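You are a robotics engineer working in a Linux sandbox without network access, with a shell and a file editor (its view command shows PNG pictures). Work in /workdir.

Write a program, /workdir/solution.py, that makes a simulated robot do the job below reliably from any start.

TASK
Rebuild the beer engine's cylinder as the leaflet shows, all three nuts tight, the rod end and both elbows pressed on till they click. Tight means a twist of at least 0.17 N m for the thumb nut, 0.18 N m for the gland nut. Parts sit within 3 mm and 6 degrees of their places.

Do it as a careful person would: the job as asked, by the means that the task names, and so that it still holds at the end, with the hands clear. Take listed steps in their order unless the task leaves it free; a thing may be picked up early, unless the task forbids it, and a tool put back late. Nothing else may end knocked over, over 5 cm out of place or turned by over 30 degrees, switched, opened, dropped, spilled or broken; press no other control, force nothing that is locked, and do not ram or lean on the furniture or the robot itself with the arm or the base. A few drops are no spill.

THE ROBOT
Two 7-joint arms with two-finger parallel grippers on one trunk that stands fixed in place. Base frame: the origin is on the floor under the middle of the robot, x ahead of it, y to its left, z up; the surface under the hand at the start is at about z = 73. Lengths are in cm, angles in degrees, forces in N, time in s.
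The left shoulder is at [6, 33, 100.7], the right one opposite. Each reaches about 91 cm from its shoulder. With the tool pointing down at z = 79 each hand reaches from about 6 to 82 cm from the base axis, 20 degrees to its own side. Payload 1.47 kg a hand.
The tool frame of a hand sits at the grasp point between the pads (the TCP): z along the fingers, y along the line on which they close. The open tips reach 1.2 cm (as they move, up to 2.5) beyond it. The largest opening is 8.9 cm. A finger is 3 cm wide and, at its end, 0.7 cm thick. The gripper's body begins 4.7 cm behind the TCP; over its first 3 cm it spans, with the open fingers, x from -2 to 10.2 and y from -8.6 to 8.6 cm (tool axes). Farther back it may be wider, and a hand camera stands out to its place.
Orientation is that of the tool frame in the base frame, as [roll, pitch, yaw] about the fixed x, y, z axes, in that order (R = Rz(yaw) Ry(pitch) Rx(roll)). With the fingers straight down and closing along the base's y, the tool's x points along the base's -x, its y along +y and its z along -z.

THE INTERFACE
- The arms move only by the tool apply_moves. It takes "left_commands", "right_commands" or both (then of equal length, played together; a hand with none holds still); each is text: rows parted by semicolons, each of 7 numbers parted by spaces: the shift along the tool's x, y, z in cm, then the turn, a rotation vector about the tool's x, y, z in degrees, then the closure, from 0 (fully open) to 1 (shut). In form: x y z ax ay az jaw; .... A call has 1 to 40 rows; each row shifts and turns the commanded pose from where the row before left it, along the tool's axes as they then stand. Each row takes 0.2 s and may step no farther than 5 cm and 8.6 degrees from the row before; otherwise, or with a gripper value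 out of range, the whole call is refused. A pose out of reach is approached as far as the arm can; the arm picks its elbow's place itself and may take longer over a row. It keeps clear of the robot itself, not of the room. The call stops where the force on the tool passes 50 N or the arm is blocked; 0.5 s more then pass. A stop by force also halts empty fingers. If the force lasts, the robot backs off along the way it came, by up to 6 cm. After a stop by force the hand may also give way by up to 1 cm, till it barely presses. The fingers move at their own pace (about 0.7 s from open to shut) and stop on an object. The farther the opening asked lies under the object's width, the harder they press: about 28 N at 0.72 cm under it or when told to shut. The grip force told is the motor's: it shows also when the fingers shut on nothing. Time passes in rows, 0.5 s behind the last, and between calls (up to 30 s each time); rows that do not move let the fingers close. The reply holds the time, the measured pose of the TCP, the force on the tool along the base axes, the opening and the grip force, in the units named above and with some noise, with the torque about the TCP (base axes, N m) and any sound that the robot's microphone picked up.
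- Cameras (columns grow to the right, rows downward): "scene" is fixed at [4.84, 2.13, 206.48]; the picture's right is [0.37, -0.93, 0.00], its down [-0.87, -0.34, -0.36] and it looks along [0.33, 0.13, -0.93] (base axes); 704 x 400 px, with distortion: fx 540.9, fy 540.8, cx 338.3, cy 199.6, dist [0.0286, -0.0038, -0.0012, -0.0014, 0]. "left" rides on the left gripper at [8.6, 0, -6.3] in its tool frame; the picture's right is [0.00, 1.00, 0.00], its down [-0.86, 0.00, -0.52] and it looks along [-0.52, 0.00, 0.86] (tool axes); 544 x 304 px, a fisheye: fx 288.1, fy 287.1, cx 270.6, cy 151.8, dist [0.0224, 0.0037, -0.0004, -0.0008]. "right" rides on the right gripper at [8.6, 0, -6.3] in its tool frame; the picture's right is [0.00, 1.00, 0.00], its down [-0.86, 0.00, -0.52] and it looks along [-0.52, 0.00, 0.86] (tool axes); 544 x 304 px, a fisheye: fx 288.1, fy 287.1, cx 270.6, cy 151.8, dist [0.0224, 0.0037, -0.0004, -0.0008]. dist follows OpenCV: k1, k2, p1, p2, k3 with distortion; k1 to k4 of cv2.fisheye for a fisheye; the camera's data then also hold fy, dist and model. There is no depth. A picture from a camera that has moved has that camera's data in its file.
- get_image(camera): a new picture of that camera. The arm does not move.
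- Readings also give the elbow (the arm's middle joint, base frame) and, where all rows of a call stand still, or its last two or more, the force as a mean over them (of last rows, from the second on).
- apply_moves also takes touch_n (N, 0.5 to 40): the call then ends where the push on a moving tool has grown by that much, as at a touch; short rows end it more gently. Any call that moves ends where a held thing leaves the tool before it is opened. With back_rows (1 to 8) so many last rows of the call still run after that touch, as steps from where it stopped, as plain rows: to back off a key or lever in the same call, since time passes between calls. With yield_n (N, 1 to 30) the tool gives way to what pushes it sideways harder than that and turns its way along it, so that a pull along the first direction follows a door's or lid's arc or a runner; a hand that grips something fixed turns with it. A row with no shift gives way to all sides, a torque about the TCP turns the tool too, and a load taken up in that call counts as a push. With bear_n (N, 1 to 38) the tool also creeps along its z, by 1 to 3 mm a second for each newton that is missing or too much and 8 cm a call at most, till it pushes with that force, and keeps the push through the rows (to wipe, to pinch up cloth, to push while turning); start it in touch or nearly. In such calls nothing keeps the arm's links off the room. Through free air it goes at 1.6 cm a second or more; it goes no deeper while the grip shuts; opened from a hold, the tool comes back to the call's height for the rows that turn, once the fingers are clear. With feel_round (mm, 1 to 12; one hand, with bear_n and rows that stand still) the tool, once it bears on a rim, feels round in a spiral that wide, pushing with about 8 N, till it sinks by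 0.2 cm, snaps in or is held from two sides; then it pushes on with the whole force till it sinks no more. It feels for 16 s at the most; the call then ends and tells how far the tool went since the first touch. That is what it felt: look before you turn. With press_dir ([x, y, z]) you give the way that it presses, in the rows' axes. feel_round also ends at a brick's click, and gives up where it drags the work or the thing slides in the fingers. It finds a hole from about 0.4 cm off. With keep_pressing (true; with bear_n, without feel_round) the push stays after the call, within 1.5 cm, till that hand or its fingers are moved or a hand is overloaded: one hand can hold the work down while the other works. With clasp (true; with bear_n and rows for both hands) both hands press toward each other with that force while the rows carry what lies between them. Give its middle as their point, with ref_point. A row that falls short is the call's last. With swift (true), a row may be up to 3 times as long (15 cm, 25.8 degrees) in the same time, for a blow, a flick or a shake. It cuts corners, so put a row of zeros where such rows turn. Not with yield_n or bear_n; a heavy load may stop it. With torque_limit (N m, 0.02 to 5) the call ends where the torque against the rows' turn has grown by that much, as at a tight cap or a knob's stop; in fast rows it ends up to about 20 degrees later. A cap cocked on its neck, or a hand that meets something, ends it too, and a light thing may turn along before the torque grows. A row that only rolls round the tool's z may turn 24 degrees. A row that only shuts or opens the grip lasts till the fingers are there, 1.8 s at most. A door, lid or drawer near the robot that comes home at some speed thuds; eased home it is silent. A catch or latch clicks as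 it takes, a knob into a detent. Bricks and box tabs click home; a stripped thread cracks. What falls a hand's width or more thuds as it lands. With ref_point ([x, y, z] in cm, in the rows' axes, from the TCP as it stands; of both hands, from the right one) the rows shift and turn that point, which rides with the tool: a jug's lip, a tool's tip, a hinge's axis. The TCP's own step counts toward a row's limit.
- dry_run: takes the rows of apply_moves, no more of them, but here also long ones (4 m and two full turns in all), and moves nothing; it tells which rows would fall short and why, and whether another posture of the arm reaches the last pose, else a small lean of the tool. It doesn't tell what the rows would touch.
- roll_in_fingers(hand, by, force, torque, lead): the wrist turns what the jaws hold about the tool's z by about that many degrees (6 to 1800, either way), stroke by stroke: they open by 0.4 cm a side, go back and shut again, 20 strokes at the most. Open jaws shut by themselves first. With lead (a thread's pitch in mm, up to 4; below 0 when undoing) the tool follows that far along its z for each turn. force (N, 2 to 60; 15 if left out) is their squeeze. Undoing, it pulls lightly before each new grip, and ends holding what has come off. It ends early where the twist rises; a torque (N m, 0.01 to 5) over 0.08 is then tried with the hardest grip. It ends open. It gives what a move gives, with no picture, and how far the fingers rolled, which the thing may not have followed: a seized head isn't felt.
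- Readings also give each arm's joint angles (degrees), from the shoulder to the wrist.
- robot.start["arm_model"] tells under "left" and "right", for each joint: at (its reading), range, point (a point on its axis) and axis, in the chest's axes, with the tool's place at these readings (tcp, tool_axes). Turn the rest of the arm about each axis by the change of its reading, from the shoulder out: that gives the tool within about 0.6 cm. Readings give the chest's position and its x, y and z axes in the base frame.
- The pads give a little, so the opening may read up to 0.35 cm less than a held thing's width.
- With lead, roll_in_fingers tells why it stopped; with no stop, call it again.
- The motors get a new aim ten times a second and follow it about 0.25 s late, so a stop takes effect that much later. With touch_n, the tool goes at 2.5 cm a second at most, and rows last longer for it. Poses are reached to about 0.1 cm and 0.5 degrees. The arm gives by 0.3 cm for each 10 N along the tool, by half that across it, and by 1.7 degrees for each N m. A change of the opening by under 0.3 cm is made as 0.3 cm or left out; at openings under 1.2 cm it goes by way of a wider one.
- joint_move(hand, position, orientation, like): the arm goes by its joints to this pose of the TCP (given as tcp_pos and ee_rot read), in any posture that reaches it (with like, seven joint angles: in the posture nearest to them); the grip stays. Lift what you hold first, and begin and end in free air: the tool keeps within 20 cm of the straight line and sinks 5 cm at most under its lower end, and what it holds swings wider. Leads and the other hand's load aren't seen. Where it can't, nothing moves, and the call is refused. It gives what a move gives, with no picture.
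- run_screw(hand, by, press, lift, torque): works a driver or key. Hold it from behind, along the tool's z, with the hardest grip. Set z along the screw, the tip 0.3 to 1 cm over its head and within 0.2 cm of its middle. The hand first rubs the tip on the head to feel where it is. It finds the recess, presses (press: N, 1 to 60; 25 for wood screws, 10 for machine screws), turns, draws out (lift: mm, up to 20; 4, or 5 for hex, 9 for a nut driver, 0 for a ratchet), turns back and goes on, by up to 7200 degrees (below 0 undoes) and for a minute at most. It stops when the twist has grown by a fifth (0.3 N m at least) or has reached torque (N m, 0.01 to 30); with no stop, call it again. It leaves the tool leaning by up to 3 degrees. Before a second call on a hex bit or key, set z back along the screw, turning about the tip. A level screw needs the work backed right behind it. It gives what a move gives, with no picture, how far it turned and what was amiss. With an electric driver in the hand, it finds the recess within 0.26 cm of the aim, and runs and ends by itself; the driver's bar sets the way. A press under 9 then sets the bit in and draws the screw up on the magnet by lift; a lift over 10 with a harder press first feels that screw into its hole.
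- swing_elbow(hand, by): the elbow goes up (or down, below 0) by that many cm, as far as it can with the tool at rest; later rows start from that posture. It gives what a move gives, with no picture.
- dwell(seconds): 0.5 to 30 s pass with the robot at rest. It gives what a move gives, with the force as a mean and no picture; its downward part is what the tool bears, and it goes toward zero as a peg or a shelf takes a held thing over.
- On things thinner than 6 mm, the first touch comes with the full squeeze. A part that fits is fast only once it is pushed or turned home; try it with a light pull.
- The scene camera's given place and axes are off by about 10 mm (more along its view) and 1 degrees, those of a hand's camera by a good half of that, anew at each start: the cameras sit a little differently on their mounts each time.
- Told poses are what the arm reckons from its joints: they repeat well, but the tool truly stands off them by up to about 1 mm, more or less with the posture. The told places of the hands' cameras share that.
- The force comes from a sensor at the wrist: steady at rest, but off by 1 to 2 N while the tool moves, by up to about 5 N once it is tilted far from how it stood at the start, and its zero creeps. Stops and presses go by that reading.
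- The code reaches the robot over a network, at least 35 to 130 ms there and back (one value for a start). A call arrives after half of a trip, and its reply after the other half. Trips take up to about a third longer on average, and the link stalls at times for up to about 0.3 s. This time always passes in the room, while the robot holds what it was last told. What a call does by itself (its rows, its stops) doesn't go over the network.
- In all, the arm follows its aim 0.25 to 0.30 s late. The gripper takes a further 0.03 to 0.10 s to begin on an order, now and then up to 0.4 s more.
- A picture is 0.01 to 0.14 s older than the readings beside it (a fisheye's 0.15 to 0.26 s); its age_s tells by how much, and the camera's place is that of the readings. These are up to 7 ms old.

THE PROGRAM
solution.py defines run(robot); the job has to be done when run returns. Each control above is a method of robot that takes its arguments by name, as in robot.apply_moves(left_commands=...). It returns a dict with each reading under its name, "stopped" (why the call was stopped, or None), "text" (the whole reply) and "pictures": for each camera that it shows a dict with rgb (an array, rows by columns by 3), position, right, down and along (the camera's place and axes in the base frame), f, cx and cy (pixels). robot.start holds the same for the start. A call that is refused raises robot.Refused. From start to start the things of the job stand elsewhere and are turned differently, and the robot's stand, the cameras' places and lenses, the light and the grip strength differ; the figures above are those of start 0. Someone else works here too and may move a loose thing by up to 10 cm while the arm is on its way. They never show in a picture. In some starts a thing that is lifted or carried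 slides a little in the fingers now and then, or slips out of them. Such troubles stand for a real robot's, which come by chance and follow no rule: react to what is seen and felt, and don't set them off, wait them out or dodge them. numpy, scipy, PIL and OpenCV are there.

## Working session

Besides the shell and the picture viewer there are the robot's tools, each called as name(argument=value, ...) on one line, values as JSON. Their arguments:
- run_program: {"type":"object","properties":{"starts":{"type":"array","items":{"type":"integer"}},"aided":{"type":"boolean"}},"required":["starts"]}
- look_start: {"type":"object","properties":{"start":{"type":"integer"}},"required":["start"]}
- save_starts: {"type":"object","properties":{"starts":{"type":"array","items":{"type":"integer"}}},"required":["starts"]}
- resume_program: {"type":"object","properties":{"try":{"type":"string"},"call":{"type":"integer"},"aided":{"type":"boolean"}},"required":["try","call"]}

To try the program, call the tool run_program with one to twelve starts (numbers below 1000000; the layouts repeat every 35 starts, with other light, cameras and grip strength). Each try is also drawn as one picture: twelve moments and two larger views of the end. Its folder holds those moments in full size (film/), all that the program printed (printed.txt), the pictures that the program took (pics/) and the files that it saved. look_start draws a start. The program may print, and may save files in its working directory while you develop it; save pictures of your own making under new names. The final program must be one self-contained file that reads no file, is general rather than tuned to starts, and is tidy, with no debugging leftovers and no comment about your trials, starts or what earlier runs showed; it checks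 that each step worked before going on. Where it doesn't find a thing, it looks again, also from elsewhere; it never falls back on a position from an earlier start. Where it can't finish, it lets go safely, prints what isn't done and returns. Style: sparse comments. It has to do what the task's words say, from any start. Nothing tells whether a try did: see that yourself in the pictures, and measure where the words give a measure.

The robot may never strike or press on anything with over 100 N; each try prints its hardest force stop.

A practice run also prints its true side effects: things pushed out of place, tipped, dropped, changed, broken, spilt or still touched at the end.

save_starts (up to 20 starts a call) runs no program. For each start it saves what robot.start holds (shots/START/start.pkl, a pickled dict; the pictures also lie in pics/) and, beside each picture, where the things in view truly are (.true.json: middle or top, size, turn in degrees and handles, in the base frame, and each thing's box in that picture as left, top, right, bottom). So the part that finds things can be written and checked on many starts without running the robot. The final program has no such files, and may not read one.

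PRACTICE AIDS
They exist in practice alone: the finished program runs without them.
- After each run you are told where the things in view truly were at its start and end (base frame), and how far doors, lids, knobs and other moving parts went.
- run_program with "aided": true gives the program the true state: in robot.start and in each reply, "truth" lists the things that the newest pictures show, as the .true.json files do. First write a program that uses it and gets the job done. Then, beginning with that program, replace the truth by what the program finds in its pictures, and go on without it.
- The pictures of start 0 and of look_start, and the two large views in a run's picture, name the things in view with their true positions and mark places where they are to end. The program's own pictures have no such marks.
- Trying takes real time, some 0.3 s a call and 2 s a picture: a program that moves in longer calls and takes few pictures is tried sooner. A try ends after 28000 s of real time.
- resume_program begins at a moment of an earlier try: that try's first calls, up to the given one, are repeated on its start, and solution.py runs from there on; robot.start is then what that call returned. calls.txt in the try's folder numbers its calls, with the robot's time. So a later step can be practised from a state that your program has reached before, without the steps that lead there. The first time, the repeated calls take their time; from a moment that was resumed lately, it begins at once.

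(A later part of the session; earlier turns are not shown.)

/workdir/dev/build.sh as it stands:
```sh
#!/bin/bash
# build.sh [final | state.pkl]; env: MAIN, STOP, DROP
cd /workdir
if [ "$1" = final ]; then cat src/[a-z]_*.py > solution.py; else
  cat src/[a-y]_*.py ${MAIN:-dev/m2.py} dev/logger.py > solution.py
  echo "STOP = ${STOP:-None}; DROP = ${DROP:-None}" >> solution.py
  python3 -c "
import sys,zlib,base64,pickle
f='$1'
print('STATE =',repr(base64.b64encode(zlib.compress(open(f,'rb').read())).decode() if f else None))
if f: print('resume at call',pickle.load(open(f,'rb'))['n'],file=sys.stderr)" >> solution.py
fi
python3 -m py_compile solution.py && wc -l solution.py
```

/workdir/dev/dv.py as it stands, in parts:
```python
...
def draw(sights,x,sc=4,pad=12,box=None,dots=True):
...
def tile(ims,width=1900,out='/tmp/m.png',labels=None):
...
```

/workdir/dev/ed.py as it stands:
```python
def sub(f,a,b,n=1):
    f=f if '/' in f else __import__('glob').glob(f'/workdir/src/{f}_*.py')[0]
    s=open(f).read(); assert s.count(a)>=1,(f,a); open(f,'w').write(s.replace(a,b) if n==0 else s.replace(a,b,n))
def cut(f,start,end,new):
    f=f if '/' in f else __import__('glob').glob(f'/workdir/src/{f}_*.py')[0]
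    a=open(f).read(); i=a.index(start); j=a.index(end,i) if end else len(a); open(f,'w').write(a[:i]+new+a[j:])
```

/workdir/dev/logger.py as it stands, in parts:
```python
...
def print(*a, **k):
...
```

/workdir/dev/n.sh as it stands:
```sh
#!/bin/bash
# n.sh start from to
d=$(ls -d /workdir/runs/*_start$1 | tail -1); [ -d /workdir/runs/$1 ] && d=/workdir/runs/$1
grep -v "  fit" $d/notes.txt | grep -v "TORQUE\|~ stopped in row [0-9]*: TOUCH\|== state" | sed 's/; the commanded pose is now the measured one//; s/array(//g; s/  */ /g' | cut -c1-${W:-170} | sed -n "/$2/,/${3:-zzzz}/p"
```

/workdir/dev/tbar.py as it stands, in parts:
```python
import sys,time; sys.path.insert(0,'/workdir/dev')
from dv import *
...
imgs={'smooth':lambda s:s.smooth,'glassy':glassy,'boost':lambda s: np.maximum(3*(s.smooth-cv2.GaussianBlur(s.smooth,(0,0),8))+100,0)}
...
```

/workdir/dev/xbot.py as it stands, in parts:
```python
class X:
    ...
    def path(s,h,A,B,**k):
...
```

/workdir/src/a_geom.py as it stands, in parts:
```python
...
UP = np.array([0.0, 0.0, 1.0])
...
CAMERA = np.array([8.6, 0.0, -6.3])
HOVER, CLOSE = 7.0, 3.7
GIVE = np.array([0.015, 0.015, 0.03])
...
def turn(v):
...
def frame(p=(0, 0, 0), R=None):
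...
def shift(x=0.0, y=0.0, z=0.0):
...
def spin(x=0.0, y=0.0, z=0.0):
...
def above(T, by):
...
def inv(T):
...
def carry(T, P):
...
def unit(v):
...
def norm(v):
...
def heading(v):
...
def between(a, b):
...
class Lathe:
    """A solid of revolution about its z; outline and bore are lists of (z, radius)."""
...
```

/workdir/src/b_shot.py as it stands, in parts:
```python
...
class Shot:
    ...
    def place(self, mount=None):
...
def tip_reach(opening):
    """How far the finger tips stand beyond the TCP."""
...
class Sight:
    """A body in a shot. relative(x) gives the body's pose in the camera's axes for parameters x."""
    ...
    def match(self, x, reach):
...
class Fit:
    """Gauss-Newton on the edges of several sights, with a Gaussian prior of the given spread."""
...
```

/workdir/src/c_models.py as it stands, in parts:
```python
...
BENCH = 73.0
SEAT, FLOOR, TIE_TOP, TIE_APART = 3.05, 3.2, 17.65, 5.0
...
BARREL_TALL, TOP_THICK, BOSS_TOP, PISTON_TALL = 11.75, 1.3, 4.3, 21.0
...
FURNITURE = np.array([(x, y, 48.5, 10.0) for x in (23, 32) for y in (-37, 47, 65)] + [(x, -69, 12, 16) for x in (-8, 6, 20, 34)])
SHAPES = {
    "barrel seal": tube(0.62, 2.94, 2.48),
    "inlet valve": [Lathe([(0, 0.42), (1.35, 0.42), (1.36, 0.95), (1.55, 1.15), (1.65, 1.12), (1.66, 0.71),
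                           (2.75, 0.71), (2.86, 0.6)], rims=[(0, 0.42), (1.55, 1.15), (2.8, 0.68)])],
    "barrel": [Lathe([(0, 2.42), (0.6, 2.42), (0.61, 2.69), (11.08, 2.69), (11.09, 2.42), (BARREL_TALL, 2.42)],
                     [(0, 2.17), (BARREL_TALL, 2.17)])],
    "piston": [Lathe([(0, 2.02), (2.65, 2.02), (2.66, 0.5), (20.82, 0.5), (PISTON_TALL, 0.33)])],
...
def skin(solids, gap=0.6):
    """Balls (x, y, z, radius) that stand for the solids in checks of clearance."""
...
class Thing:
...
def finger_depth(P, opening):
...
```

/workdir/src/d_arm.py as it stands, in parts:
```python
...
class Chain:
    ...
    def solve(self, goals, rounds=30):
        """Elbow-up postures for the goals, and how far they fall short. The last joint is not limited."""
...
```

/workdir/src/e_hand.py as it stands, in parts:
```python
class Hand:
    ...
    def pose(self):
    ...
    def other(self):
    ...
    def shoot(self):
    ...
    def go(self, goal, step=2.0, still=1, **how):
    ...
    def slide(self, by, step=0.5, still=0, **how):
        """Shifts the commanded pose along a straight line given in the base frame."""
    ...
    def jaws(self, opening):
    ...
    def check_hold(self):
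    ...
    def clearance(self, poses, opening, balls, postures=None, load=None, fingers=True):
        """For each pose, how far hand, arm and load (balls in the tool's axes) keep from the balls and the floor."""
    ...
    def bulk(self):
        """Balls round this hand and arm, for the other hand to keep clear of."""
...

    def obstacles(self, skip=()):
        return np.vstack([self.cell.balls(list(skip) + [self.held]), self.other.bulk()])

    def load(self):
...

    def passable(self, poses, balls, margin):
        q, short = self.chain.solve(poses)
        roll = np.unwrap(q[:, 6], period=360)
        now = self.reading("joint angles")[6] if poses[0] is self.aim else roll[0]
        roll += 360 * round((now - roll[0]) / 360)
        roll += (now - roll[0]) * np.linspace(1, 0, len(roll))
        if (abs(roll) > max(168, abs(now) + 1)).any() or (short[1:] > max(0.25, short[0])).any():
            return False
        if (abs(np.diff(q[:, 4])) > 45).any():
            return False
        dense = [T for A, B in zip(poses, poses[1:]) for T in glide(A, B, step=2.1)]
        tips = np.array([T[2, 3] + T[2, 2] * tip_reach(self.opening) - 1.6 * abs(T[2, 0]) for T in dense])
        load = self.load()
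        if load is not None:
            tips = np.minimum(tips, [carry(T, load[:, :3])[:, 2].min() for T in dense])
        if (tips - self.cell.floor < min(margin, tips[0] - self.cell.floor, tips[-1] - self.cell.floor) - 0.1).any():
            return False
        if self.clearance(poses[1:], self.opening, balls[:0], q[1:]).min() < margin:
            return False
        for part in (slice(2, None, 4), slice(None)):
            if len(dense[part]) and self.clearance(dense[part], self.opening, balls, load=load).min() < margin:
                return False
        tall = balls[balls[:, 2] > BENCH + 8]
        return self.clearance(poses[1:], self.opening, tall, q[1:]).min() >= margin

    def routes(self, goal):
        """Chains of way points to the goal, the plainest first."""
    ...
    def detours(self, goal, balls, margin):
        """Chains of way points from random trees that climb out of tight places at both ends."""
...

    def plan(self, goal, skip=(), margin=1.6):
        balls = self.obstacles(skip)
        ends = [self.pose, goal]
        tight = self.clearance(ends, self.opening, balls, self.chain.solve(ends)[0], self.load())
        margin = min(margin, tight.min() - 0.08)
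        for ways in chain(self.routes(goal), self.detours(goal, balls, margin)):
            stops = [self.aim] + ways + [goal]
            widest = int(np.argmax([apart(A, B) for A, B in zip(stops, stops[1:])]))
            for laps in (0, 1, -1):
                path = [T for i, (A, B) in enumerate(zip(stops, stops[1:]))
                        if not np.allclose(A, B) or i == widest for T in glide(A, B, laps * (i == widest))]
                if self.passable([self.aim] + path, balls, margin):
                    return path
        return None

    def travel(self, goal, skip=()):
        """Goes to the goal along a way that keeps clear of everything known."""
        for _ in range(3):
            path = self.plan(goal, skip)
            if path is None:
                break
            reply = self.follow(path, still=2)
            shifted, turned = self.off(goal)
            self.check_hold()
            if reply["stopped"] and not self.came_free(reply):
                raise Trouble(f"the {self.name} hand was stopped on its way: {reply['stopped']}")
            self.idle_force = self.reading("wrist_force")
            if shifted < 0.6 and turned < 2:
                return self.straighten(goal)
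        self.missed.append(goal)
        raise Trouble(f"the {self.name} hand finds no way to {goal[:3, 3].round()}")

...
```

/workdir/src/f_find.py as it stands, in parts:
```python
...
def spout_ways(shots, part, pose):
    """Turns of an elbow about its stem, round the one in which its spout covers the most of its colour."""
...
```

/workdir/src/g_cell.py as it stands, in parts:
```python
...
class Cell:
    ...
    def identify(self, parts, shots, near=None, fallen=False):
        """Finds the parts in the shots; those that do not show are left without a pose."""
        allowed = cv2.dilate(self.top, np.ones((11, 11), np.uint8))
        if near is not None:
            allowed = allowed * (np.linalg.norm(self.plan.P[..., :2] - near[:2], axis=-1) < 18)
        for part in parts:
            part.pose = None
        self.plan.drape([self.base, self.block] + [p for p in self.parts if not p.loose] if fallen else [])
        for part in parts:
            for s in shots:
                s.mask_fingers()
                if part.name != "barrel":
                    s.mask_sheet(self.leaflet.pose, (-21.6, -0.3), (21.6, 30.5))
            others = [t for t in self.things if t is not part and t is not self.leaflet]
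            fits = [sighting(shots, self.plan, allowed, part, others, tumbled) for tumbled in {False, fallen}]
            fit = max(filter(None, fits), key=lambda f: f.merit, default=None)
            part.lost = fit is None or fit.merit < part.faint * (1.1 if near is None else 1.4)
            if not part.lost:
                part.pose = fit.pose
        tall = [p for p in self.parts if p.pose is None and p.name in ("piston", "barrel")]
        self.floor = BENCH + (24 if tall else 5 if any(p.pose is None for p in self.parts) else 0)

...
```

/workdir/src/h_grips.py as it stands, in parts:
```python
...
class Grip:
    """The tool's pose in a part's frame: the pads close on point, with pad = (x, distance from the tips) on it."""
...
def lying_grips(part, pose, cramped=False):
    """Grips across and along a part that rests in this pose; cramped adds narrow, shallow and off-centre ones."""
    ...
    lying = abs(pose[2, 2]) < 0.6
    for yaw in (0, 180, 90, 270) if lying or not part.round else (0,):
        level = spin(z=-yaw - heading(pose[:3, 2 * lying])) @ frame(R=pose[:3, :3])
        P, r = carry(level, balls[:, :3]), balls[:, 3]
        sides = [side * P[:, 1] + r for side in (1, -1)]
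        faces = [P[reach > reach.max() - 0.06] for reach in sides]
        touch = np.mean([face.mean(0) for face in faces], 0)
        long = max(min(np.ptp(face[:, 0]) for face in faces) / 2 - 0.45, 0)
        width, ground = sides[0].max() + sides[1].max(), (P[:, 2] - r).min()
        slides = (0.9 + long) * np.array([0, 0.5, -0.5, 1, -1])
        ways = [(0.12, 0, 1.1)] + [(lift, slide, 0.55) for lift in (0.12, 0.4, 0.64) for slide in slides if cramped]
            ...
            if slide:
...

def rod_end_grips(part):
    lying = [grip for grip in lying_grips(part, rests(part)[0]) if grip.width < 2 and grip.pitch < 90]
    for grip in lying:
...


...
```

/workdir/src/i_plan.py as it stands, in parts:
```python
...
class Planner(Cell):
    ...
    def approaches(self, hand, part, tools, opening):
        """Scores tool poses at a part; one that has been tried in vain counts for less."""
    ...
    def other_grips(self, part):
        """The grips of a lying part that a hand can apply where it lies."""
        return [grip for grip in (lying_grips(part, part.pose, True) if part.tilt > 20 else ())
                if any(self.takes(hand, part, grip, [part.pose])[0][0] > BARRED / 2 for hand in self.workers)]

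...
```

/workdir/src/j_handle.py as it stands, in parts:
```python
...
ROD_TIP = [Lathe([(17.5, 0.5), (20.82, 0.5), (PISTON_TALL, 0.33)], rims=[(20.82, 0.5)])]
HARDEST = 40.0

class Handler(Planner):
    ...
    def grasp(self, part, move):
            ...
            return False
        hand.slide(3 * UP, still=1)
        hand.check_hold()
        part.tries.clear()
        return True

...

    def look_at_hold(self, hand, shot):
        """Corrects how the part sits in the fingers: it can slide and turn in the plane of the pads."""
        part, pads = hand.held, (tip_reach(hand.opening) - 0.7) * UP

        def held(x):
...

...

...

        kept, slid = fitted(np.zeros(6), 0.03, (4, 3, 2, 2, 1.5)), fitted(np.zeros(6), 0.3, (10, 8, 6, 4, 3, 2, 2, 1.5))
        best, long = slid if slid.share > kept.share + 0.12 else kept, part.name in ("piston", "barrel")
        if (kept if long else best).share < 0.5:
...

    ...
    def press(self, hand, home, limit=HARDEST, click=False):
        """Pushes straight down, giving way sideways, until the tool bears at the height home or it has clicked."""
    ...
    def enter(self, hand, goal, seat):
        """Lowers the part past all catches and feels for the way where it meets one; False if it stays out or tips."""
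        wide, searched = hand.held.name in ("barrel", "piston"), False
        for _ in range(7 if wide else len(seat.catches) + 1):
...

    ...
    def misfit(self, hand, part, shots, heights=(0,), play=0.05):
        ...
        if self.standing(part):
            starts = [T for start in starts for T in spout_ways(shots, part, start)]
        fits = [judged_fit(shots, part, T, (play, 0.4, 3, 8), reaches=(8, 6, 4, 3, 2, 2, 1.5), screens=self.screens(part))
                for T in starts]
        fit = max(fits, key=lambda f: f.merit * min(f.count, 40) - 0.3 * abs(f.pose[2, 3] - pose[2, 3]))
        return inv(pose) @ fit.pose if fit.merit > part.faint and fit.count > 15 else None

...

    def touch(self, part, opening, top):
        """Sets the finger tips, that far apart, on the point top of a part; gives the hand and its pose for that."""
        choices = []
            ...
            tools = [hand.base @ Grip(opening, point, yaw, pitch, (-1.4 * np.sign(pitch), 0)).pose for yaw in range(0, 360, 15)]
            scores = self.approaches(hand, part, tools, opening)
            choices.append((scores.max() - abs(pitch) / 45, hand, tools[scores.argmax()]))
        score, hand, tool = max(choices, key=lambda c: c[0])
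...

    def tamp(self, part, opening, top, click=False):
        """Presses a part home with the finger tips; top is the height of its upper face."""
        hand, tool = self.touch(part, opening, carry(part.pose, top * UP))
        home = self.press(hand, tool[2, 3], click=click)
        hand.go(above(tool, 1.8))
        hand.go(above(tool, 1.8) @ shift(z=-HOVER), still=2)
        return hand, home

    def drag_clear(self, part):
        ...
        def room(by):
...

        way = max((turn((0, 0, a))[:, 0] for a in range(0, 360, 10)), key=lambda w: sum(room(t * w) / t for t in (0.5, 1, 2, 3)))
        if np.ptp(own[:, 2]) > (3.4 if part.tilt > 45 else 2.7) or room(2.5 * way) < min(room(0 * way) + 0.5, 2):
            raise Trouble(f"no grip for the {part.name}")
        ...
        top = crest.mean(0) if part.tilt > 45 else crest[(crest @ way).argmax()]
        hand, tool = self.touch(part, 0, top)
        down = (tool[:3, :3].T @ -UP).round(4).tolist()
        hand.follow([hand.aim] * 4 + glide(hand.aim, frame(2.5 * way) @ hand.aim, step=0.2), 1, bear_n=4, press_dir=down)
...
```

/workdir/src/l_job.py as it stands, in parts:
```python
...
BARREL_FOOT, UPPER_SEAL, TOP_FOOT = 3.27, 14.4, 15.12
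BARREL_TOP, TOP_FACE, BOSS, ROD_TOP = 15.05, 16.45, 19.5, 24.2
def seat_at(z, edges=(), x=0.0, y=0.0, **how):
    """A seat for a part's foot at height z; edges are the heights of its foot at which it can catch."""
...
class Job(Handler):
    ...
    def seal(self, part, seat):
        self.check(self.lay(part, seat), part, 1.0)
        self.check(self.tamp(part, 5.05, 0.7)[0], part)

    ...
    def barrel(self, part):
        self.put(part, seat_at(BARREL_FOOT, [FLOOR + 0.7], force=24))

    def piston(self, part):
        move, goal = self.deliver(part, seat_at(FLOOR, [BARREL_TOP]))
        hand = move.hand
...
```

```bash
cd /workdir && sed -i 's/> 2500:/> 3800:/' dev/logger.py && cat > /tmp/e.py <<'EOF'
import sys; sys.path.insert(0,'/workdir/dev')
from ed import *
# 1 tamp
sub('l','self.tamp(part, 5.05, 0.7)','self.tamp(part, 4.5, 0.7)')
sub('j','''            scores = self.approaches(hand, part, tools, opening)
            choices''','''            scores = np.min([self.approaches(hand, part, tools, gap) for gap in {opening, 1.3 * opening}], 0)
            choices''')
sub('j','''        home = self.press(hand, tool[2, 3], click=click)
        hand.go(above(tool, 1.8))''','''        home = self.press(hand, tool[2, 3], click=click)
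        if opening:
            hand.slide(0.1 * UP)
            hand.jaws(max(1.3 * opening, hand.opening + 0.8))
        hand.go(above(tool, 1.8))''')
# 2 cocked ring
sub('j','''            starts = [T for start in starts for T in spout_ways(shots, part, start)]
''','''            starts = [T for start in starts for T in spout_ways(shots, part, start)]
        if part.name == "barrel seal" and len(starts) > 1:
            starts += [pose @ spin(z=way) @ shift(0.025 * tilt, 0, 0.4) @ spin(y=tilt) @ frame(-part.middle)
                       for way in range(0, 360, 30) for tilt in (10, 20, 30, 42)]
''')
# 3 barrel in hand
sub('c','[(0, 2.17), (BARREL_TALL, 2.17)]','[(0, 2.2), (BARREL_TALL, 2.2)]')
sub('j','HARDEST = 40.0','''BARREL_MOUTH = [Lathe([(11.08, 2.69), (11.1, 2.69), (11.11, 2.41), (BARREL_TALL, 2.41)], [(11.1, 2.2), (BARREL_TALL, 2.2)],
                      rims=[(11.1, 2.69), (11.11, 2.41), (BARREL_TALL, 2.41), (BARREL_TALL, 2.2)])]
LONG = ("piston", "barrel")
HARDEST = 40.0''')
sub('j','''    def look_at_hold(self, hand, shot):
        """Corrects how the part sits in the fingers: it can slide and turn in the plane of the pads."""
        part, pads = hand.held, (tip_reach(hand.opening) - 0.7) * UP
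''','''    def barrel_in_hand(self, hand, shot):
        """The glass shows best at its near mouth, so that is fitted first and the rest is swung about it."""
        view, grip = inv(shot.place()) @ shot.tool, hand.grip
        image = np.maximum(3 * (shot.smooth - cv2.GaussianBlur(shot.smooth, (0, 0), 8)) + 100, 0)

        def swung(x):
            mouth = carry(grip, 11.4 * UP)
            return frame(mouth, turn((x[1], x[0], 0))) @ frame(-mouth) @ grip

        rim = Sight(shot, BARREL_MOUTH, lambda x: view @ frame(x) @ grip, clear=True, masked=False)
        whole = Sight(shot, hand.held.solids, lambda x: view @ swung(x), masked=False)
        rim.image = whole.image = image
        along, across = grip[:3, 2], np.cross((0, 1, 0), grip[:3, 2])
        starts = [a * across - b * along for a in np.arange(-0.45, 0.5, 0.15) for b in np.arange(-0.15, 2.9, 0.15)]
        for _ in range(2):
            x = max((Fit([rim], x, (0.1, 0.04, 0.1), (3, 2, 1.5, 1.5)) for x in starts),
                    key=lambda f: f.share - 0.3 * abs(f.x @ across) - 0.05 * (norm(f.x) > 0.2)).x
            grip, starts = frame(x * (1, 0, 1) * (norm(x) > 0.15)) @ grip, [np.zeros(3)]
            x = max((Fit([whole], (angle, 0), (3, 0.3), (4, 3, 2, 1.5)) for angle in range(-20, 21, 2)),
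                    key=lambda f: f.share - 0.04 * (abs(f.x[0]) > 1.3)).x
            grip = swung((x[0] * (abs(x[0]) > 1.3), 0))
        return grip

    def look_at_hold(self, hand, shot):
        """Corrects how the part sits in the fingers: it can slide and turn in the plane of the pads."""
        part, pads = hand.held, (tip_reach(hand.opening) - 0.7) * UP
        if part.name == "barrel" and carry(inv(hand.grip), pads)[2] > 8.5:
            hand.grip = self.barrel_in_hand(hand, shot)
            return
''')
sub('j','else kept, part.name in ("piston", "barrel")','else kept, part.name in LONG')
sub('j','hand.held.name in ("barrel", "piston"), False','hand.held.name in LONG, False')
sub('j','LONG = ("piston", "barrel")\n','')
sub('c','SHAPES = {','LONG = ("piston", "barrel")\nSHAPES = {')
sub('g','p.name in ("piston", "barrel")','p.name in LONG',0)
# 4 look after the lift
sub('j','''        hand.slide(3 * UP, still=1)
        hand.check_hold()
''','''        hand.slide(3 * UP, still=2)
        hand.check_hold()
        if part.name in LONG:
            self.look_at_hold(hand, hand.shoot())
            hand.slide(max(BENCH + 3 - part.balls(hand.pose @ hand.grip)[:, 2].min(), 0) * UP)
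''')
sub('l','seat_at(BARREL_FOOT, [FLOOR + 0.7], force=24)','seat_at(BARREL_FOOT, [FLOOR + 0.7], force=24, rise=2.8)')
sub('l','seat_at(FLOOR, [BARREL_TOP]))','seat_at(FLOOR, [BARREL_TOP], rise=BARREL_TOP + 2.4 - FLOOR))')
# 5 margins
sub('e','''    def passable(self, poses, balls, margin):
''','''    def passable(self, poses, balls, margin):
        """Whether the arm can go through the poses; margin(poses) is the room that it needs at them."""
''')
sub('e','''        if (tips - self.cell.floor < min(margin, tips[0] - self.cell.floor, tips[-1] - self.cell.floor) - 0.1).any():
            return False
        if self.clearance(poses[1:], self.opening, balls[:0], q[1:]).min() < margin:
            return False
        for part in (slice(2, None, 4), slice(None)):
            if len(dense[part]) and self.clearance(dense[part], self.opening, balls, load=load).min() < margin:
                return False
        tall = balls[balls[:, 2] > BENCH + 8]
        return self.clearance(poses[1:], self.opening, tall, q[1:]).min() >= margin
''','''        if (tips < np.minimum(self.cell.floor + margin(dense), min(tips[0], tips[-1])) - 0.1).any():
            return False
        if (self.clearance(poses[1:], self.opening, balls[:0], q[1:]) < margin(poses[1:])).any():
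            return False
        for some in (dense[2::4], dense):
            if some and (self.clearance(some, self.opening, balls, load=load) < margin(some)).any():
                return False
        tall = balls[balls[:, 2] > BENCH + 8]
        return (self.clearance(poses[1:], self.opening, tall, q[1:]) >= margin(poses[1:])).all()
''')
cut('e','    def plan(self, goal, skip=(), margin=1.6):','            stops = [self.aim]','''    def plan(self, goal):
        """Poses to the goal; where an end is tight, the room asked grows with the distance from it if it can."""
        balls, ends = self.obstacles(), np.array([self.pose, goal])
        tight = self.clearance(ends, self.opening, balls, self.chain.solve(ends)[0], self.load()) - 0.08

        def ample(poses):
            return np.minimum((tight + 0.2 * cdist(np.array(poses)[:, :2, 3], ends[:, :2, 3])).min(1), MARGIN)

        def scant(poses):
            return min(*tight, MARGIN)

        margins = (ample, scant) if tight.min() < MARGIN else (scant,)
        for ways, margin in chain(((ways, margin) for margin in margins for ways in self.routes(goal)),
                                  ((ways, scant) for ways in self.detours(goal, balls, scant))):
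''')
sub('e','def travel(self, goal, skip=()):','def travel(self, goal):')
sub('e','self.plan(goal, skip)','self.plan(goal)')
sub('e','''    def obstacles(self, skip=()):
        return np.vstack([self.cell.balls(list(skip) + [self.held]), self.other.bulk()])''','''    def obstacles(self):
        return np.vstack([self.cell.balls([self.held]), self.other.bulk()])''')
sub('a','HOVER, CLOSE = 7.0, 3.7','HOVER, CLOSE, MARGIN = 7.0, 3.7, 1.6')
# 6 lying barrel
sub('h','(P[:, 2] - r).min()\n        slides','max((P[:, 2] - r).min(), touch[2] - 1.1)\n        slides')
# 7 collar grips
sub('h','''def rod_end_grips(part):''','''def collar_grips(part):
    """Pinches of a lying elbow between its stem and its spout, with the pads' corners."""
    found, spout = [], skin(part.solids[1:], 0.15)
    for yaw, roll, pitch, z in product((0, 180), (0, 20, -20), (20, -20, 32, -32, 45, -41, 60), (1.65, 1.3)):
        level = spin(x=roll) @ spin(z=-yaw - heading(part.pose[:3, 2])) @ frame(R=part.pose[:3, :3])
        grip = Grip(1.78, carry(level, z * UP) - 0.33 * UP, 0, pitch, (-1.5 * np.sign(pitch), 0), 1 + abs(roll) / 60 + (1.65 - z), 0.55)
        grip.pose = inv(level) @ grip.pose
        grip.pitch = between(grip.pose[:3, 2], -UP)
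        if (finger_depth(carry(inv(grip.pose), spout[:, :3]), 1.78) - spout[:, 3]).min() > -0.03:
            found.append(grip)
    return found


def rod_end_grips(part):''')
sub('i','''        return [grip for grip in (lying_grips(part, part.pose, True) if part.tilt > 20 else ())
                if any(''','''        ways = lying_grips(part, part.pose, True) if part.tilt > 20 else []
        ways += collar_grips(part) if part.name.endswith("elbow") and 45 < part.tilt < 135 else []
        return [grip for grip in ways
                if any(''')
sub('j','''        way = max((turn((0, 0, a))[:, 0] for a in range(0, 360, 10)), key=lambda w: sum(room(t * w) / t for t in (0.5, 1, 2, 3)))
''','''        ways = [turn((0, 0, a))[:, 0] for a in range(0, 360, 10)]
        ways = [w for w in ways if abs(part.pose[2, 2]) > 0.7 or abs(w @ unit(part.pose[:3, 2] * (1, 1, 0))) > 0.93]
        way = max(ways, key=lambda w: sum(room(t * w) / t for t in (0.5, 1, 2, 3)))
''')
sub('j','hand, tool = self.touch(part, 0, top)\n        down','hand, tool = self.touch(part, 0, top, 2.5 * way)\n        down')
sub('j','''    def touch(self, part, opening, top):
        """Sets the finger tips, that far apart, on the point top of a part; gives the hand and its pose for that."""''','''    def touch(self, part, opening, top, onward=(0, 0, 0)):
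        """Sets the finger tips on the point top of a part, with room to open and go onward; gives the hand and its pose."""''')
sub('j','''            scores = np.min([self.approaches(hand, part, tools, gap) for gap in {opening, 1.3 * opening}], 0)
''','''            scores = np.minimum(self.approaches(hand, part, tools, opening),
                                self.approaches(hand, part, frame(onward) @ tools, 1.3 * opening))
''')
EOF
python3 /tmp/e.py; grep -n "skip" src/e_hand.py; grep -n "travel(.*,.*)" src/*.py | grep -v "tool_pose\|above(" ; bash dev/build.sh; ls runs | tail -14
```

```text
src/e_hand.py:301:    def travel(self, goal):
2994 solution.py
031_start630
031_start9
032_start10
032_start14
032_start15
032_start21
032_start22
032_start26
032_start31
032_start4
032_start6
032_start70
032_start8
032_start9
```

```bash
cd /workdir && cat dev/dv.py; cat dev/mkhold.py
```

```text
import sys,pickle,glob,os,json,time
def _load(files):
    src=''.join(open(f).read() for f in files)
    exec(compile(src,'<src>','exec'),globals())
_load(sorted(glob.glob('/workdir/src/[a-y]_*.py')))
np.set_printoptions(precision=3,suppress=True,linewidth=170)
def old_shot(d,n,mount,hand=None):
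    c=pickle.load(open(f'/workdir/{d}/{n}.pkl','rb'))
    if hand is None: hand=min(HANDS,key=lambda h:norm(c[h+'_pose'][0]-c['position']))
    s=Shot(c,mount,frame(*c[hand+'_pose']),c[hand+'_open']); s.raw=c; s.name=n; return s
def draw(sights,x,sc=4,pad=12,box=None,dots=True):
    shot=sights[0].shot
    for s in sights: s.outline(x)
    uv=np.vstack([s.uv for s in sights])
    if box is None:
        lo=np.maximum(uv.min(0)-pad,0).astype(int); hi=np.minimum(uv.max(0)+pad,shot.size).astype(int)
    else: lo,hi=np.array(box[:2]),np.array(box[2:])
    im=shot.rgb[lo[1]:hi[1],lo[0]:hi[0],::-1]
    if sc>20: sc=sc/max(im.shape[:2])
    im=cv2.resize(im,None,fx=sc,fy=sc,interpolation=cv2.INTER_CUBIC)
    if dots:
      for p in uv: cv2.circle(im,tuple(np.round(((p-lo+.5)*sc-.5)*16).astype(int)),16,(255,0,255),-1,cv2.LINE_AA,4)
    return np.ascontiguousarray(im[::-1,::-1]) if shot.fisheye else im
def tile(ims,width=1900,out='/tmp/m.png',labels=None):
    rows=[[]];w=0
    for i,im in enumerate(ims):
        im=np.ascontiguousarray(im)
        if labels: cv2.putText(im,str(labels[i]),(3,13),0,0.45,(0,0,0),3);cv2.putText(im,str(labels[i]),(3,13),0,0.45,(0,255,255),1)
        if w+im.shape[1]>width and rows[-1]: rows.append([]);w=0
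        rows[-1].append(im);w+=im.shape[1]
    R=[]
    for r in rows:
        h=max(i.shape[0] for i in r); R.append(np.hstack([np.pad(i,((0,h-i.shape[0]),(0,2),(0,0))) for i in r]))
    W=max(r.shape[1] for r in R)
    cv2.imwrite(out,np.vstack([np.pad(r,((0,2),(0,W-r.shape[1]),(0,0))) for r in R]))
def measure(items,x0,spread,names,reaches=(5,4,3,2,2,1.5,1.5,1.5)):
    """items: (shot, solids(x), relative(x)); dimensions are parameters too."""
    class S(Sight):
        def __init__(s,shot,f,rel,clear=False,masked=True): Sight.__init__(s,shot,None,rel,clear=clear,masked=masked); s.f=f
        def outline(s,x):
            s.solids=s.f(x); Sight.outline(s,x); s.x0=x.copy()
            s.eye=inv(s.relative(x))[:3,3]; s.step=max(0.08,3.0*norm(s.eye)/s.shot.focal[0])
            s.allP=np.vstack([q.edges(s.eye,s.step)[0] for q in s.solids])
            from scipy.spatial import cKDTree
            s.idx=cKDTree(s.allP).query(s.P)[1] if len(s.P) else np.zeros(0,int)
        def misses(s,x):
            P=np.vstack([q.edges(s.eye,s.step)[0] for q in s.f(x)])
            if len(P)!=len(s.allP):
                P2=np.vstack([q.edges(s.eye,s.step)[0] for q in s.f(2*s.x0-x)])
                P=2*s.allP-P2 if len(P2)==len(s.allP) else s.allP
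            return ((s.shot.lens(carry(s.relative(x),P[s.idx]))-s.target)*s.normal).sum(1)
    ss=[S(*i) for i in items]
    f=Fit(ss,x0,spread,reaches)
    print(' '.join(f'{n}={v:.3f}({e:.3f})' for n,v,e in zip(names,f.x,f.error) if e>0)); print('share',np.round(f.shares,2))
    return f,ss
class Pm:
    def __init__(s,/,**k): s.names=list(k); s.x0=[v[0] for v in k.values()]; s.sp=[v[1] for v in k.values()]
    def __call__(s,x):
        class O: pass
        o=O(); o.__dict__.update(zip(s.names,x)); return o

if os.path.exists('/tmp/m.png'): os.remove('/tmp/m.png')

def pose_of(r,h): return frame(r[h+'_tcp_pos'],Rotation.from_euler('xyz',r[h+'_ee_rot'],degrees=True).as_matrix())
def rundir(k):
    return sorted(glob.glob(f'/workdir/runs/*_start{k}'))[-1] if isinstance(k,int) else glob.glob(f'/workdir/runs/{k}*')[0]
def load_log(k): return sum((pickle.load(open(f,'rb')) for f in sorted(glob.glob(rundir(k)+'/log*.pkl'))),[])
def log_shots(log,mounts=None):
    mounts=mounts or {h:np.zeros(6) for h in HANDS+('scene',)}
    out=[];last=log[0][2]
    for i,(name,kw,r) in enumerate(log):
        if isinstance(r,dict) and 'left_tcp_pos' in r: last=r
        if name=='get_image':
            c=kw['camera']
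            s=Shot(r['pictures'][c],mounts[c]) if c=='scene' else Shot(r['pictures'][c],mounts[c],pose_of(last,c),last[c+'_opening'])
            s.cam=c;s.call=i;s.truth=r.get('truth'); out.append(s)
    return out
def survey_data(k):
    f=f'/tmp/sv_{k}.pkl'
    log=pickle.load(open(sorted(glob.glob(f'/workdir/runs/*_start{k}'))[0]+'/log.pkl','rb'))
    if os.path.exists(f):
        mounts,base=pickle.load(open(f,'rb')); shots=log_shots(log,mounts)
    else:
        shots=log_shots(log); base=pickle.load(open('/tmp/fix.pkl','rb'))[k%35]; base[2,3]=73
        mounts={'scene':np.zeros(6)}
        for h in HANDS:
            m=[s for s in shots if s.cam==h]
            if m: base=calibrate(m,base).pose; mounts[h]=m[0].mount
        pickle.dump((mounts,base),open(f,'wb')); shots=log_shots(log,mounts)
    st=log[0][2]; truth={}
    for r in [st]+[r for n,_,r in log if n=='get_image']:
        tr=r.get('truth') or []
        for t in (tr if isinstance(tr,list) else sum(tr.values(),[])): truth[(t['name'],tuple(t['centre']))]=t
    return [s for s in shots if s.cam!='scene'],base,[t for t in truth.values() if 'stopper' not in t['name']],[s for s in shots if s.cam=='scene']
def show_fits(k,lo=0,hi=10**9,sc=380,tags=None,plain=False):
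    log=load_log(k); b,fits=pickle.load(open(rundir(k)+'/fits.pkl','rb')); ims=[];labs=[]
    for n,tag,call,uv,share in fits:
        if not lo<=n<=hi or (tags and tag not in tags) or call<=b: continue
        r=log[call-b][2]; rgb=list(r['pictures'].values())[0]['rgb']
        l=np.maximum(uv.min(0)-25,0).astype(int); h=np.minimum(uv.max(0)+25,(544,304)).astype(int)
        im=(255*(rgb[l[1]:h[1],l[0]:h[0],::-1]/255.)**0.75).astype(np.uint8); f=sc/max(im.shape[:2])
        im=cv2.resize(im,None,fx=f,fy=f,interpolation=cv2.INTER_CUBIC)
        if not plain:
          for p in uv: cv2.circle(im,tuple(np.round(((p-l+.5)*f-.5)*16).astype(int)),14,(255,0,255),-1,cv2.LINE_AA,4)
        ims.append(im[::-1,::-1]); labs.append(f'{call} {tag} {share:.2f}')
    tile(ims,labels=labs)
def show_pics(k,calls=None,lo=0,hi=10**9,f=0.85):
    log=load_log(k); b,_=pickle.load(open(rundir(k)+'/fits.pkl','rb')); ims=[];labs=[]
    for i,(n,kw,r) in enumerate(log):
        if n=='get_image' and (i+b in calls if calls else lo<=i+b<=hi):
            im=(255*(list(r['pictures'].values())[0]['rgb'][...,::-1]/255.)**0.75).astype(np.uint8)
            im=cv2.resize(im,None,fx=f,fy=f,interpolation=cv2.INTER_CUBIC)
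            ims.append(im if kw['camera']=='scene' else im[::-1,::-1]); labs.append(i+b)
    tile(ims,labels=labs)
def truths(k,name,lo=0,hi=10**9):
    log=load_log(k); b,_=pickle.load(open(rundir(k)+'/fits.pkl','rb')); last=None
    for i,(n,kw,r) in enumerate(log):
        if isinstance(r,dict) and lo<=i+b<=hi:
            t=[(t['centre'],t['yaw'],t['tilt']) for t in r.get('truth') or [] if t['name'].endswith(name)]
            if t and t!=last: print(i+b,n,t); last=t
def calls(k,lo,hi,h='left'):
    log=load_log(k); b,_=pickle.load(open(rundir(k)+'/fits.pkl','rb'))
    for i,(n,kw,r) in enumerate(log):
        if not lo<=i+b<=hi: continue
        if n=='get_image': print(i+b,'pic',kw['camera']); continue
        if isinstance(r,str): print(i+b,n,'REFUSED',r); continue
        rows=(kw.get(h+'_commands') or '').split(';')
        print(i+b,n[:5],len(rows),{a:(round(v,2) if isinstance(v,float) else v) for a,v in kw.items() if 'commands' not in a} or '',np.round(r[h+'_tcp_pos'],2),np.round(r[h+'_ee_rot'],1),'op',r[h+'_opening'],r[h+'_grasp_force'],'F',r[h+'_wrist_force'],'M',r[h+'_moment'],'STOP' if r.get('stopped') else '')
def run_state(k):
    fs=glob.glob(rundir(k)+'/state_*.pkl') or glob.glob('/workdir/runs/009*/state_survey.pkl')
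    return pickle.load(open(fs[0],'rb'))
def run_shots(k,st=None):
    st=st or run_state(k); log=load_log(k); b,_=pickle.load(open(rundir(k)+'/fits.pkl','rb'))
    m={h['name']:h['mount'] for h in st['hands']}; m['scene']=np.zeros(6)
    return {s.call+b:s for s in log_shots(log,m)}, {h['name']:h['base'] for h in st['hands']}

def cell_of(k,tag='00'):
    d=rundir(k); st=pickle.load(open(f'{d}/state_{tag}.pkl','rb')); log=load_log(k)
    class R: pass
    r=R(); r.start=dict(log[0][2],arm_model=st['model']); c=Job(r)
    for h,x in zip(c.hands,st['hands']): h.__dict__.update(x)
    for t,x in zip(c.things,st['things']): t.__dict__.update(x)
    c.workers=[h for h in c.hands if h.name in st['workers']]; c.floor=st['floor']
    c.plan=Plan(st['origin'],(-36,34),(-42,58),0.2); c.top=np.unpackbits(st['top'])[:c.plan.P[...,0].size].reshape(c.plan.P.shape[:2])
    b,_=pickle.load(open(d+'/fits.pkl','rb'))
    m={h.name:h.mount for h in c.hands}; m['scene']=np.zeros(6)
    c.log={i+b:x for i,x in enumerate(log)}
    return c,{s.call+b:s for s in log_shots(log,m)}
def part_of(c,name,i=0): return [p for p in c.parts if p.name==name][i]
def draw_on(shots,part,pose=None,sc=380):
    T=part.pose if pose is None else pose; ims=[]
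    for s in shots:
        try: ims.append(draw([Sight(s,part.solids,lambda x,s=s: inv(s.place())@T,clear=part.name=='barrel')],0,sc,25))
        except Exception as e: pass
    return ims
def cell_no_log(k,tag):
    d=rundir(k); st=pickle.load(open(f'{d}/state_{tag}.pkl','rb')); n=int(d.split('start')[-1])
    class R: pass
    r=R(); r.start=dict(pickle.load(open(f'/workdir/shots/{n%35}/start.pkl','rb')),arm_model=st['model']); c=Job(r)
    for h,x in zip(c.hands,st['hands']):
        h.__dict__.update(x); put_hand(h,h.aim)
    for t,x in zip(c.things,st['things']): t.__dict__.update(x)
    c.workers=[h for h in c.hands if h.name in st['workers']]; c.floor=st['floor']
    c.plan=Plan(st['origin'],(-36,34),(-42,58),0.2); c.top=np.unpackbits(st['top'])[:c.plan.P[...,0].size].reshape(c.plan.P.shape[:2])
    return c
def put_hand(h,T):
    r=h.cell.reply; h.aim=T; r[h.name+'_tcp_pos']=T[:3,3]; r[h.name+'_ee_rot']=Rotation.from_matrix(T[:3,:3]).as_euler('xyz',degrees=True)
    r[h.name+'_opening']=h.asked; r[h.name+'_joint angles']=h.chain.solve([T])[0][0]
import sys,re; sys.path.insert(0,'/workdir/dev')
from dv import *
data=[]
for d in sorted(glob.glob('/workdir/runs/0[1-9][0-9]_start*')):
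    k=os.path.basename(d); fs=sorted(glob.glob(d+'/state_*.pkl'))
    if not fs or not os.path.exists(d+'/notes.txt') or not os.path.exists(d+'/fits.pkl'): continue
    try:
        st=pickle.load(open(fs[0],'rb')); b,_=pickle.load(open(d+'/fits.pkl','rb'))
        log=sum((pickle.load(open(f,'rb')) for f in sorted(glob.glob(d+'/log*.pkl'))),[])
    except Exception as e: continue
    if not log: continue
    ns={int(m) for m in re.findall(r'^\[(\d+)\] hold',open(d+'/notes.txt').read(),re.M)}
    m={h['name']:h['mount'] for h in st['hands']}; m['scene']=np.zeros(6)
    for s in log_shots(log,m):
        if s.call+b not in ns: continue
        for t in s.truth or []:
            c=carry(inv(s.tool),t['centre'])
            if t['name']=='cylinder barrel' and 5<s.opening<5.6 or t['name']=='piston' and 0.9<s.opening<1.1 and abs(c[1])<0.5:
                s.smooth=None; s.truth=None; data.append((k,s.call+b,s,t,[h['base'] for h in st['hands'] if h['name']==s.cam][0])); break
pickle.dump(data,open('/tmp/hold.pkl','wb'))
from collections import Counter; print(Counter(d[3]['name'] for d in data))
```

```bash
cd /workdir && cat > /tmp/t1.py <<'EOF'
import sys; sys.path.insert(0,'/workdir/dev')
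from tbar import *
class H: pass
rng=np.random.default_rng(0)
for k,n,s,t,_ in data:
    T=inv(s.tool)@frame(np.array(t['centre'])-5.875*UP); out=[]
    for slide,ang in ((0,0),(0.9,0),(0.5,8),(0.3,-15)):
        h=H(); h.held=Thing('barrel'); pads=(tip_reach(5.38)-0.7)*UP
        h.grip=frame(pads,turn((0,ang,0)))@frame(-pads)@T@shift(z=slide)
        t0=time.time(); G=Handler.barrel_in_hand(None,h,s); D=inv(T)@G
        out.append('%.2f z%.2f %.1f'%(norm(D[:2,3]),D[2,3],between(D[:3,2],UP)))
    print(k[2:],*out,'%.1fs'%(time.time()-t0),sep=' | ')
EOF
python3 /tmp/t1.py
```

```text
8_start81 | 0.08 z0.13 0.0 | 0.21 z-0.05 0.0 | 1.32 z-0.30 8.0 | 0.98 z0.48 8.2 | 1.3s
1_start1 | 0.00 z0.00 0.0 | 0.03 z0.02 0.0 | 1.22 z0.36 4.4 | 0.63 z0.26 6.6 | 1.3s
1_start12 | 0.00 z0.00 0.0 | 0.04 z0.07 0.0 | 0.21 z-0.44 0.2 | 0.89 z0.47 7.4 | 1.3s
1_start14 | 0.04 z0.17 0.0 | 0.00 z0.90 0.0 | 0.91 z0.10 2.9 | 5.30 z1.68 30.7 | 1.1s
1_start22 | 0.00 z0.00 0.0 | 0.09 z0.00 0.0 | 0.83 z0.53 6.1 | 0.63 z0.36 5.8 | 1.3s
1_start23 | 0.00 z0.00 0.0 | 0.05 z0.02 0.0 | 0.18 z0.51 1.1 | 1.27 z0.48 10.2 | 1.4s
1_start26 | 0.00 z0.00 0.0 | 0.01 z0.05 0.0 | 0.02 z-0.11 1.7 | 0.04 z0.36 4.0 | 1.3s
1_start31 | 0.00 z0.00 0.0 | 0.01 z0.01 0.0 | 0.09 z0.02 2.0 | 0.66 z0.12 6.5 | 1.2s
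1_start32 | 0.00 z0.00 0.0 | 0.00 z0.05 0.0 | 0.22 z0.49 3.1 | 0.62 z0.28 6.6 | 1.3s
1_start630 | 0.00 z0.00 0.0 | 0.04 z0.04 0.0 | 0.24 z0.32 3.0 | 0.57 z0.31 6.3 | 1.3s
2_start10 | 0.00 z0.00 0.0 | 0.12 z0.01 0.0 | 0.24 z0.33 0.6 | 2.36 z0.82 15.0 | 1.4s
2_start14 | 0.00 z0.00 0.0 | 0.12 z0.02 0.0 | 1.36 z-0.31 8.0 | 4.15 z1.47 25.2 | 1.2s
2_start21 | 0.52 z0.01 2.6 | 0.10 z-0.08 0.0 | 1.34 z-0.41 8.0 | 1.29 z0.36 10.0 | 1.3s
2_start22 | 0.49 z0.01 2.4 | 0.56 z0.00 2.5 | 0.47 z0.32 0.5 | 0.69 z0.28 6.9 | 1.3s
2_start26 | 0.00 z0.00 0.0 | 0.06 z0.05 0.0 | 1.30 z-0.03 8.0 | 0.06 z0.27 3.0 | 1.3s
2_start31 | 0.00 z0.00 0.0 | 0.01 z0.05 0.0 | 0.24 z0.48 3.2 | 1.41 z0.41 10.6 | 1.3s
2_start4 | 0.00 z0.00 0.0 | 0.08 z0.05 0.0 | 1.39 z-0.27 8.0 | 2.37 z0.26 15.0 | 1.2s
2_start6 | 0.00 z0.00 0.0 | 0.02 z-0.00 0.0 | 0.18 z0.12 2.7 | 1.11 z0.39 1.8 | 1.3s
2_start70 | 0.50 z0.01 2.5 | 0.54 z0.05 2.6 | 0.41 z0.48 0.1 | 1.23 z0.21 2.8 | 1.4s
2_start8 | 0.00 z0.00 0.0 | 0.09 z0.02 0.0 | 1.34 z-0.33 8.0 | 2.28 z0.56 15.0 | 1.3s
2_start9 | 0.00 z0.00 0.0 | 0.09 z-0.01 0.0 | 0.84 z0.54 5.9 | 0.41 z0.26 4.8 | 1.4s
2_start9 | 0.00 z0.00 0.0 | 0.01 z0.04 0.0 | 1.27 z0.59 8.0 | 3.73 z0.63 21.5 | 1.3s
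2_start9 | 0.00 z0.00 0.0 | 0.15 z0.29 0.0 | 0.05 z0.19 1.7 | 3.53 z0.96 20.8 | 1.3s
2_start9 | 0.42 z0.01 2.1 | 0.01 z0.06 0.0 | 1.22 z0.46 8.0 | 0.83 z-0.04 1.1 | 1.4s
```

```bash
cd /workdir && W=150 dev/n.sh 10 "# upper" | head -12;  W=150 dev/n.sh 6 "# upper" | head -14; W=150 dev/n.sh 15 "# barrel" | head -12; ls runs/032_start21 runs/032_start15 | tr '\n' ' '
```

```text
[421] # upper_seal
[421] move barrel seal right p50 w0.6 s2.2 
[432] close True 0.52 26.3 err [ 0.09 -0.15 0.18] tilt 3/0
[435] hold err [-0.03 0.07 -0.11] tilt 3/1
[440] lower 0.82 [0.32 0.19 1.57] err [-0.01 0.01 -0.11] tilt 4/0
[443] seated barrel seal (-0.6,0.3,13.0-16.9 y-89 t23) saw None merit 0.23 n 198
[449] seated barrel seal (-0.6,0.3,13.0-16.9 y-89 t23) saw ([ 0.1 , -0.1 , 0.04]), 'tilt 1 yaw 0.0') merit 0.18 n 59
[457] press True -0.29:-0 -0.60:-0 
[460] seated barrel seal (-0.9,0.3,12.1-17.5 y-91 t38) saw None merit 0.18 n 241
[464] seated barrel seal (-0.9,0.3,12.1-17.5 y-91 t38) saw None merit 0.02 n 505
[464] trouble the barrel seal is not on its seat
[464] !! upper_seal: the barrel seal is not on its seat
[300] # upper_seal
[300] move barrel seal right p50 w0.6 s2.3 
[316] sought [('barrel seal', [-20.2, 31.4, 0.3]), 0, '(-20.3,31.5,0.0-0.7 y31 t0)')] merit 0.66 n 131
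[316] move barrel seal right p50 w0.6 s2.2 
[327] close True 0.47 25.7 err [ 0.07 -0.15 0.17] tilt 2/0
[329] ~ heard: thud | stopped in row 9: the held thing left the tool
[329] trouble the barrel seal has left the fingers
[329] !! upper_seal: the barrel seal has left the fingers
[343] sought [('barrel seal', [-13.2, 18.2, 0.3]), 0, '(-13.4,18.3,0.0-0.7 y3 t0)')] merit 0.59 n 365
[343] move barrel seal left p50 w0.6 s2.2 
[351] close True 0.53 26.3 err [-0.03 0.26 0.18] tilt 3/0
[354] hold err [-0.1 0.1 0.24] tilt 6/0
[358] lower 0.45 [-0.25 -0.13 2.67] err [-0.12 0.08 0.2 ] tilt 6/0
[361] seated barrel seal (-0.0,-0.0,14.6-15.8 y15 t3) saw ([0.03, 0.02, 0.43]), 'tilt 3 yaw 0.0') merit 0.85 n 211
[168] # barrel
[168] move barrel left p0 w5.4 s4.1 
[176] close True 5.4 23.4 err [0.01 0.05 0.02] tilt 0/0
[178] ~ stopped in row 4: the held thing left the tool
[178] trouble the barrel has left the fingers
[178] !! barrel: the barrel has left the fingers
[187] sought [('barrel', [ 7.5, 32.1, 2.7]), 91, '(7.5,32.2,-1.1-6.5 y126 t90)')] merit 0.51 n 545
[187] aside barrel None (7.5,32.2,-1.1-6.5 y126 t90)
[187] aside barrel None (7.5,32.2,-1.1-6.5 y126 t90)
[187] no move
[187] trouble no grip for the barrel
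[187] !! barrel: no grip for the barrel
runs/032_start15: calls.txt film film.png fits.pkl log00.pkl log01.pkl notes.txt pics printed.txt solution.py state_01.pkl state_02.pkl state_03.pkl state_04.pkl  runs/032_start21: calls.txt film film.png fits.pkl log00.pkl log01.pkl log02.pkl log03.pkl log04.pkl notes.txt pics printed.txt solution.py state_01.pkl state_02.pkl state_03.pkl state_04.pkl state_05.pkl state_06.pkl state_07.pkl state_08.pkl state_09.pkl state_10.pkl state_11.pkl state_12.pkl state_13.pkl state_14.pkl 
```

```bash
cd /workdir && cat > /tmp/t2.py <<'EOF'
import glob,re
for f in sorted(glob.glob('/workdir/runs/0[1-9]*/notes.txt')):
    step=None; last=None
    for l in open(f):
        m=re.match(r'\[\d+\] # (\w+)',l)
        if m: step=m[1]
        if step in('barrel','piston') and ('hold err' in l or 'lower' in l and 'err' in l):
            m=re.search(r'err \[(.*?)\] tilt (\d+)/(\d+)',l); e=[float(x) for x in m[1].split()]
            if max(map(abs,e))>0.35 or int(m[2])>1 or int(m[3])>1:
                if last!=step: print(f.split('/')[3],step,l.strip()[:100])
                last=step
EOF
python3 /tmp/t2.py; ls -d runs/0[1-9]* | wc -l; df -h /workdir | tail -1
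```

```text
027_start71 piston [180] hold err [-1.7   0.96 -2.15] tilt 13/0
028_start81 barrel [120] hold err [-0.14  0.17 -0.16] tilt 1/2
030_start81 barrel [160] hold err [0.02 0.06 0.1 ] tilt 180/0
031_start12 piston [134] hold err [-0.01 -0.01  0.68] tilt 0/2
032_start9 barrel [144] hold err [-0.07 -0.1  -0.51] tilt 1/0
032_start9 piston [348] hold err [ 0.02  0.   -0.37] tilt 1/1
61
/dev/vda        252G  4.8G   77G   6% /
```

```bash
cd /workdir && cat > /tmp/t1.py <<'EOF'
import sys; sys.path.insert(0,'/workdir/dev')
from tbar import *
ims=[]
for k,n,s,t,_ in data:
    if k[2:] not in ('2_start21','2_start22','2_start70','1_start14','2_start4','2_start8'): continue
    T=frame(np.array(t['centre'])-5.875*UP)
    s.rgb=np.clip(imgs['boost'](s),0,255).astype(np.uint8)
    si=Sight(s,SHAPES['barrel'],lambda x: inv(s.place())@T,masked=False)
    ims+= [draw([si],0,450,25,dots=False),draw([si],0,450,25)]
tile(ims)
EOF
python3 /tmp/t1.py
```

```text
(no output)
```

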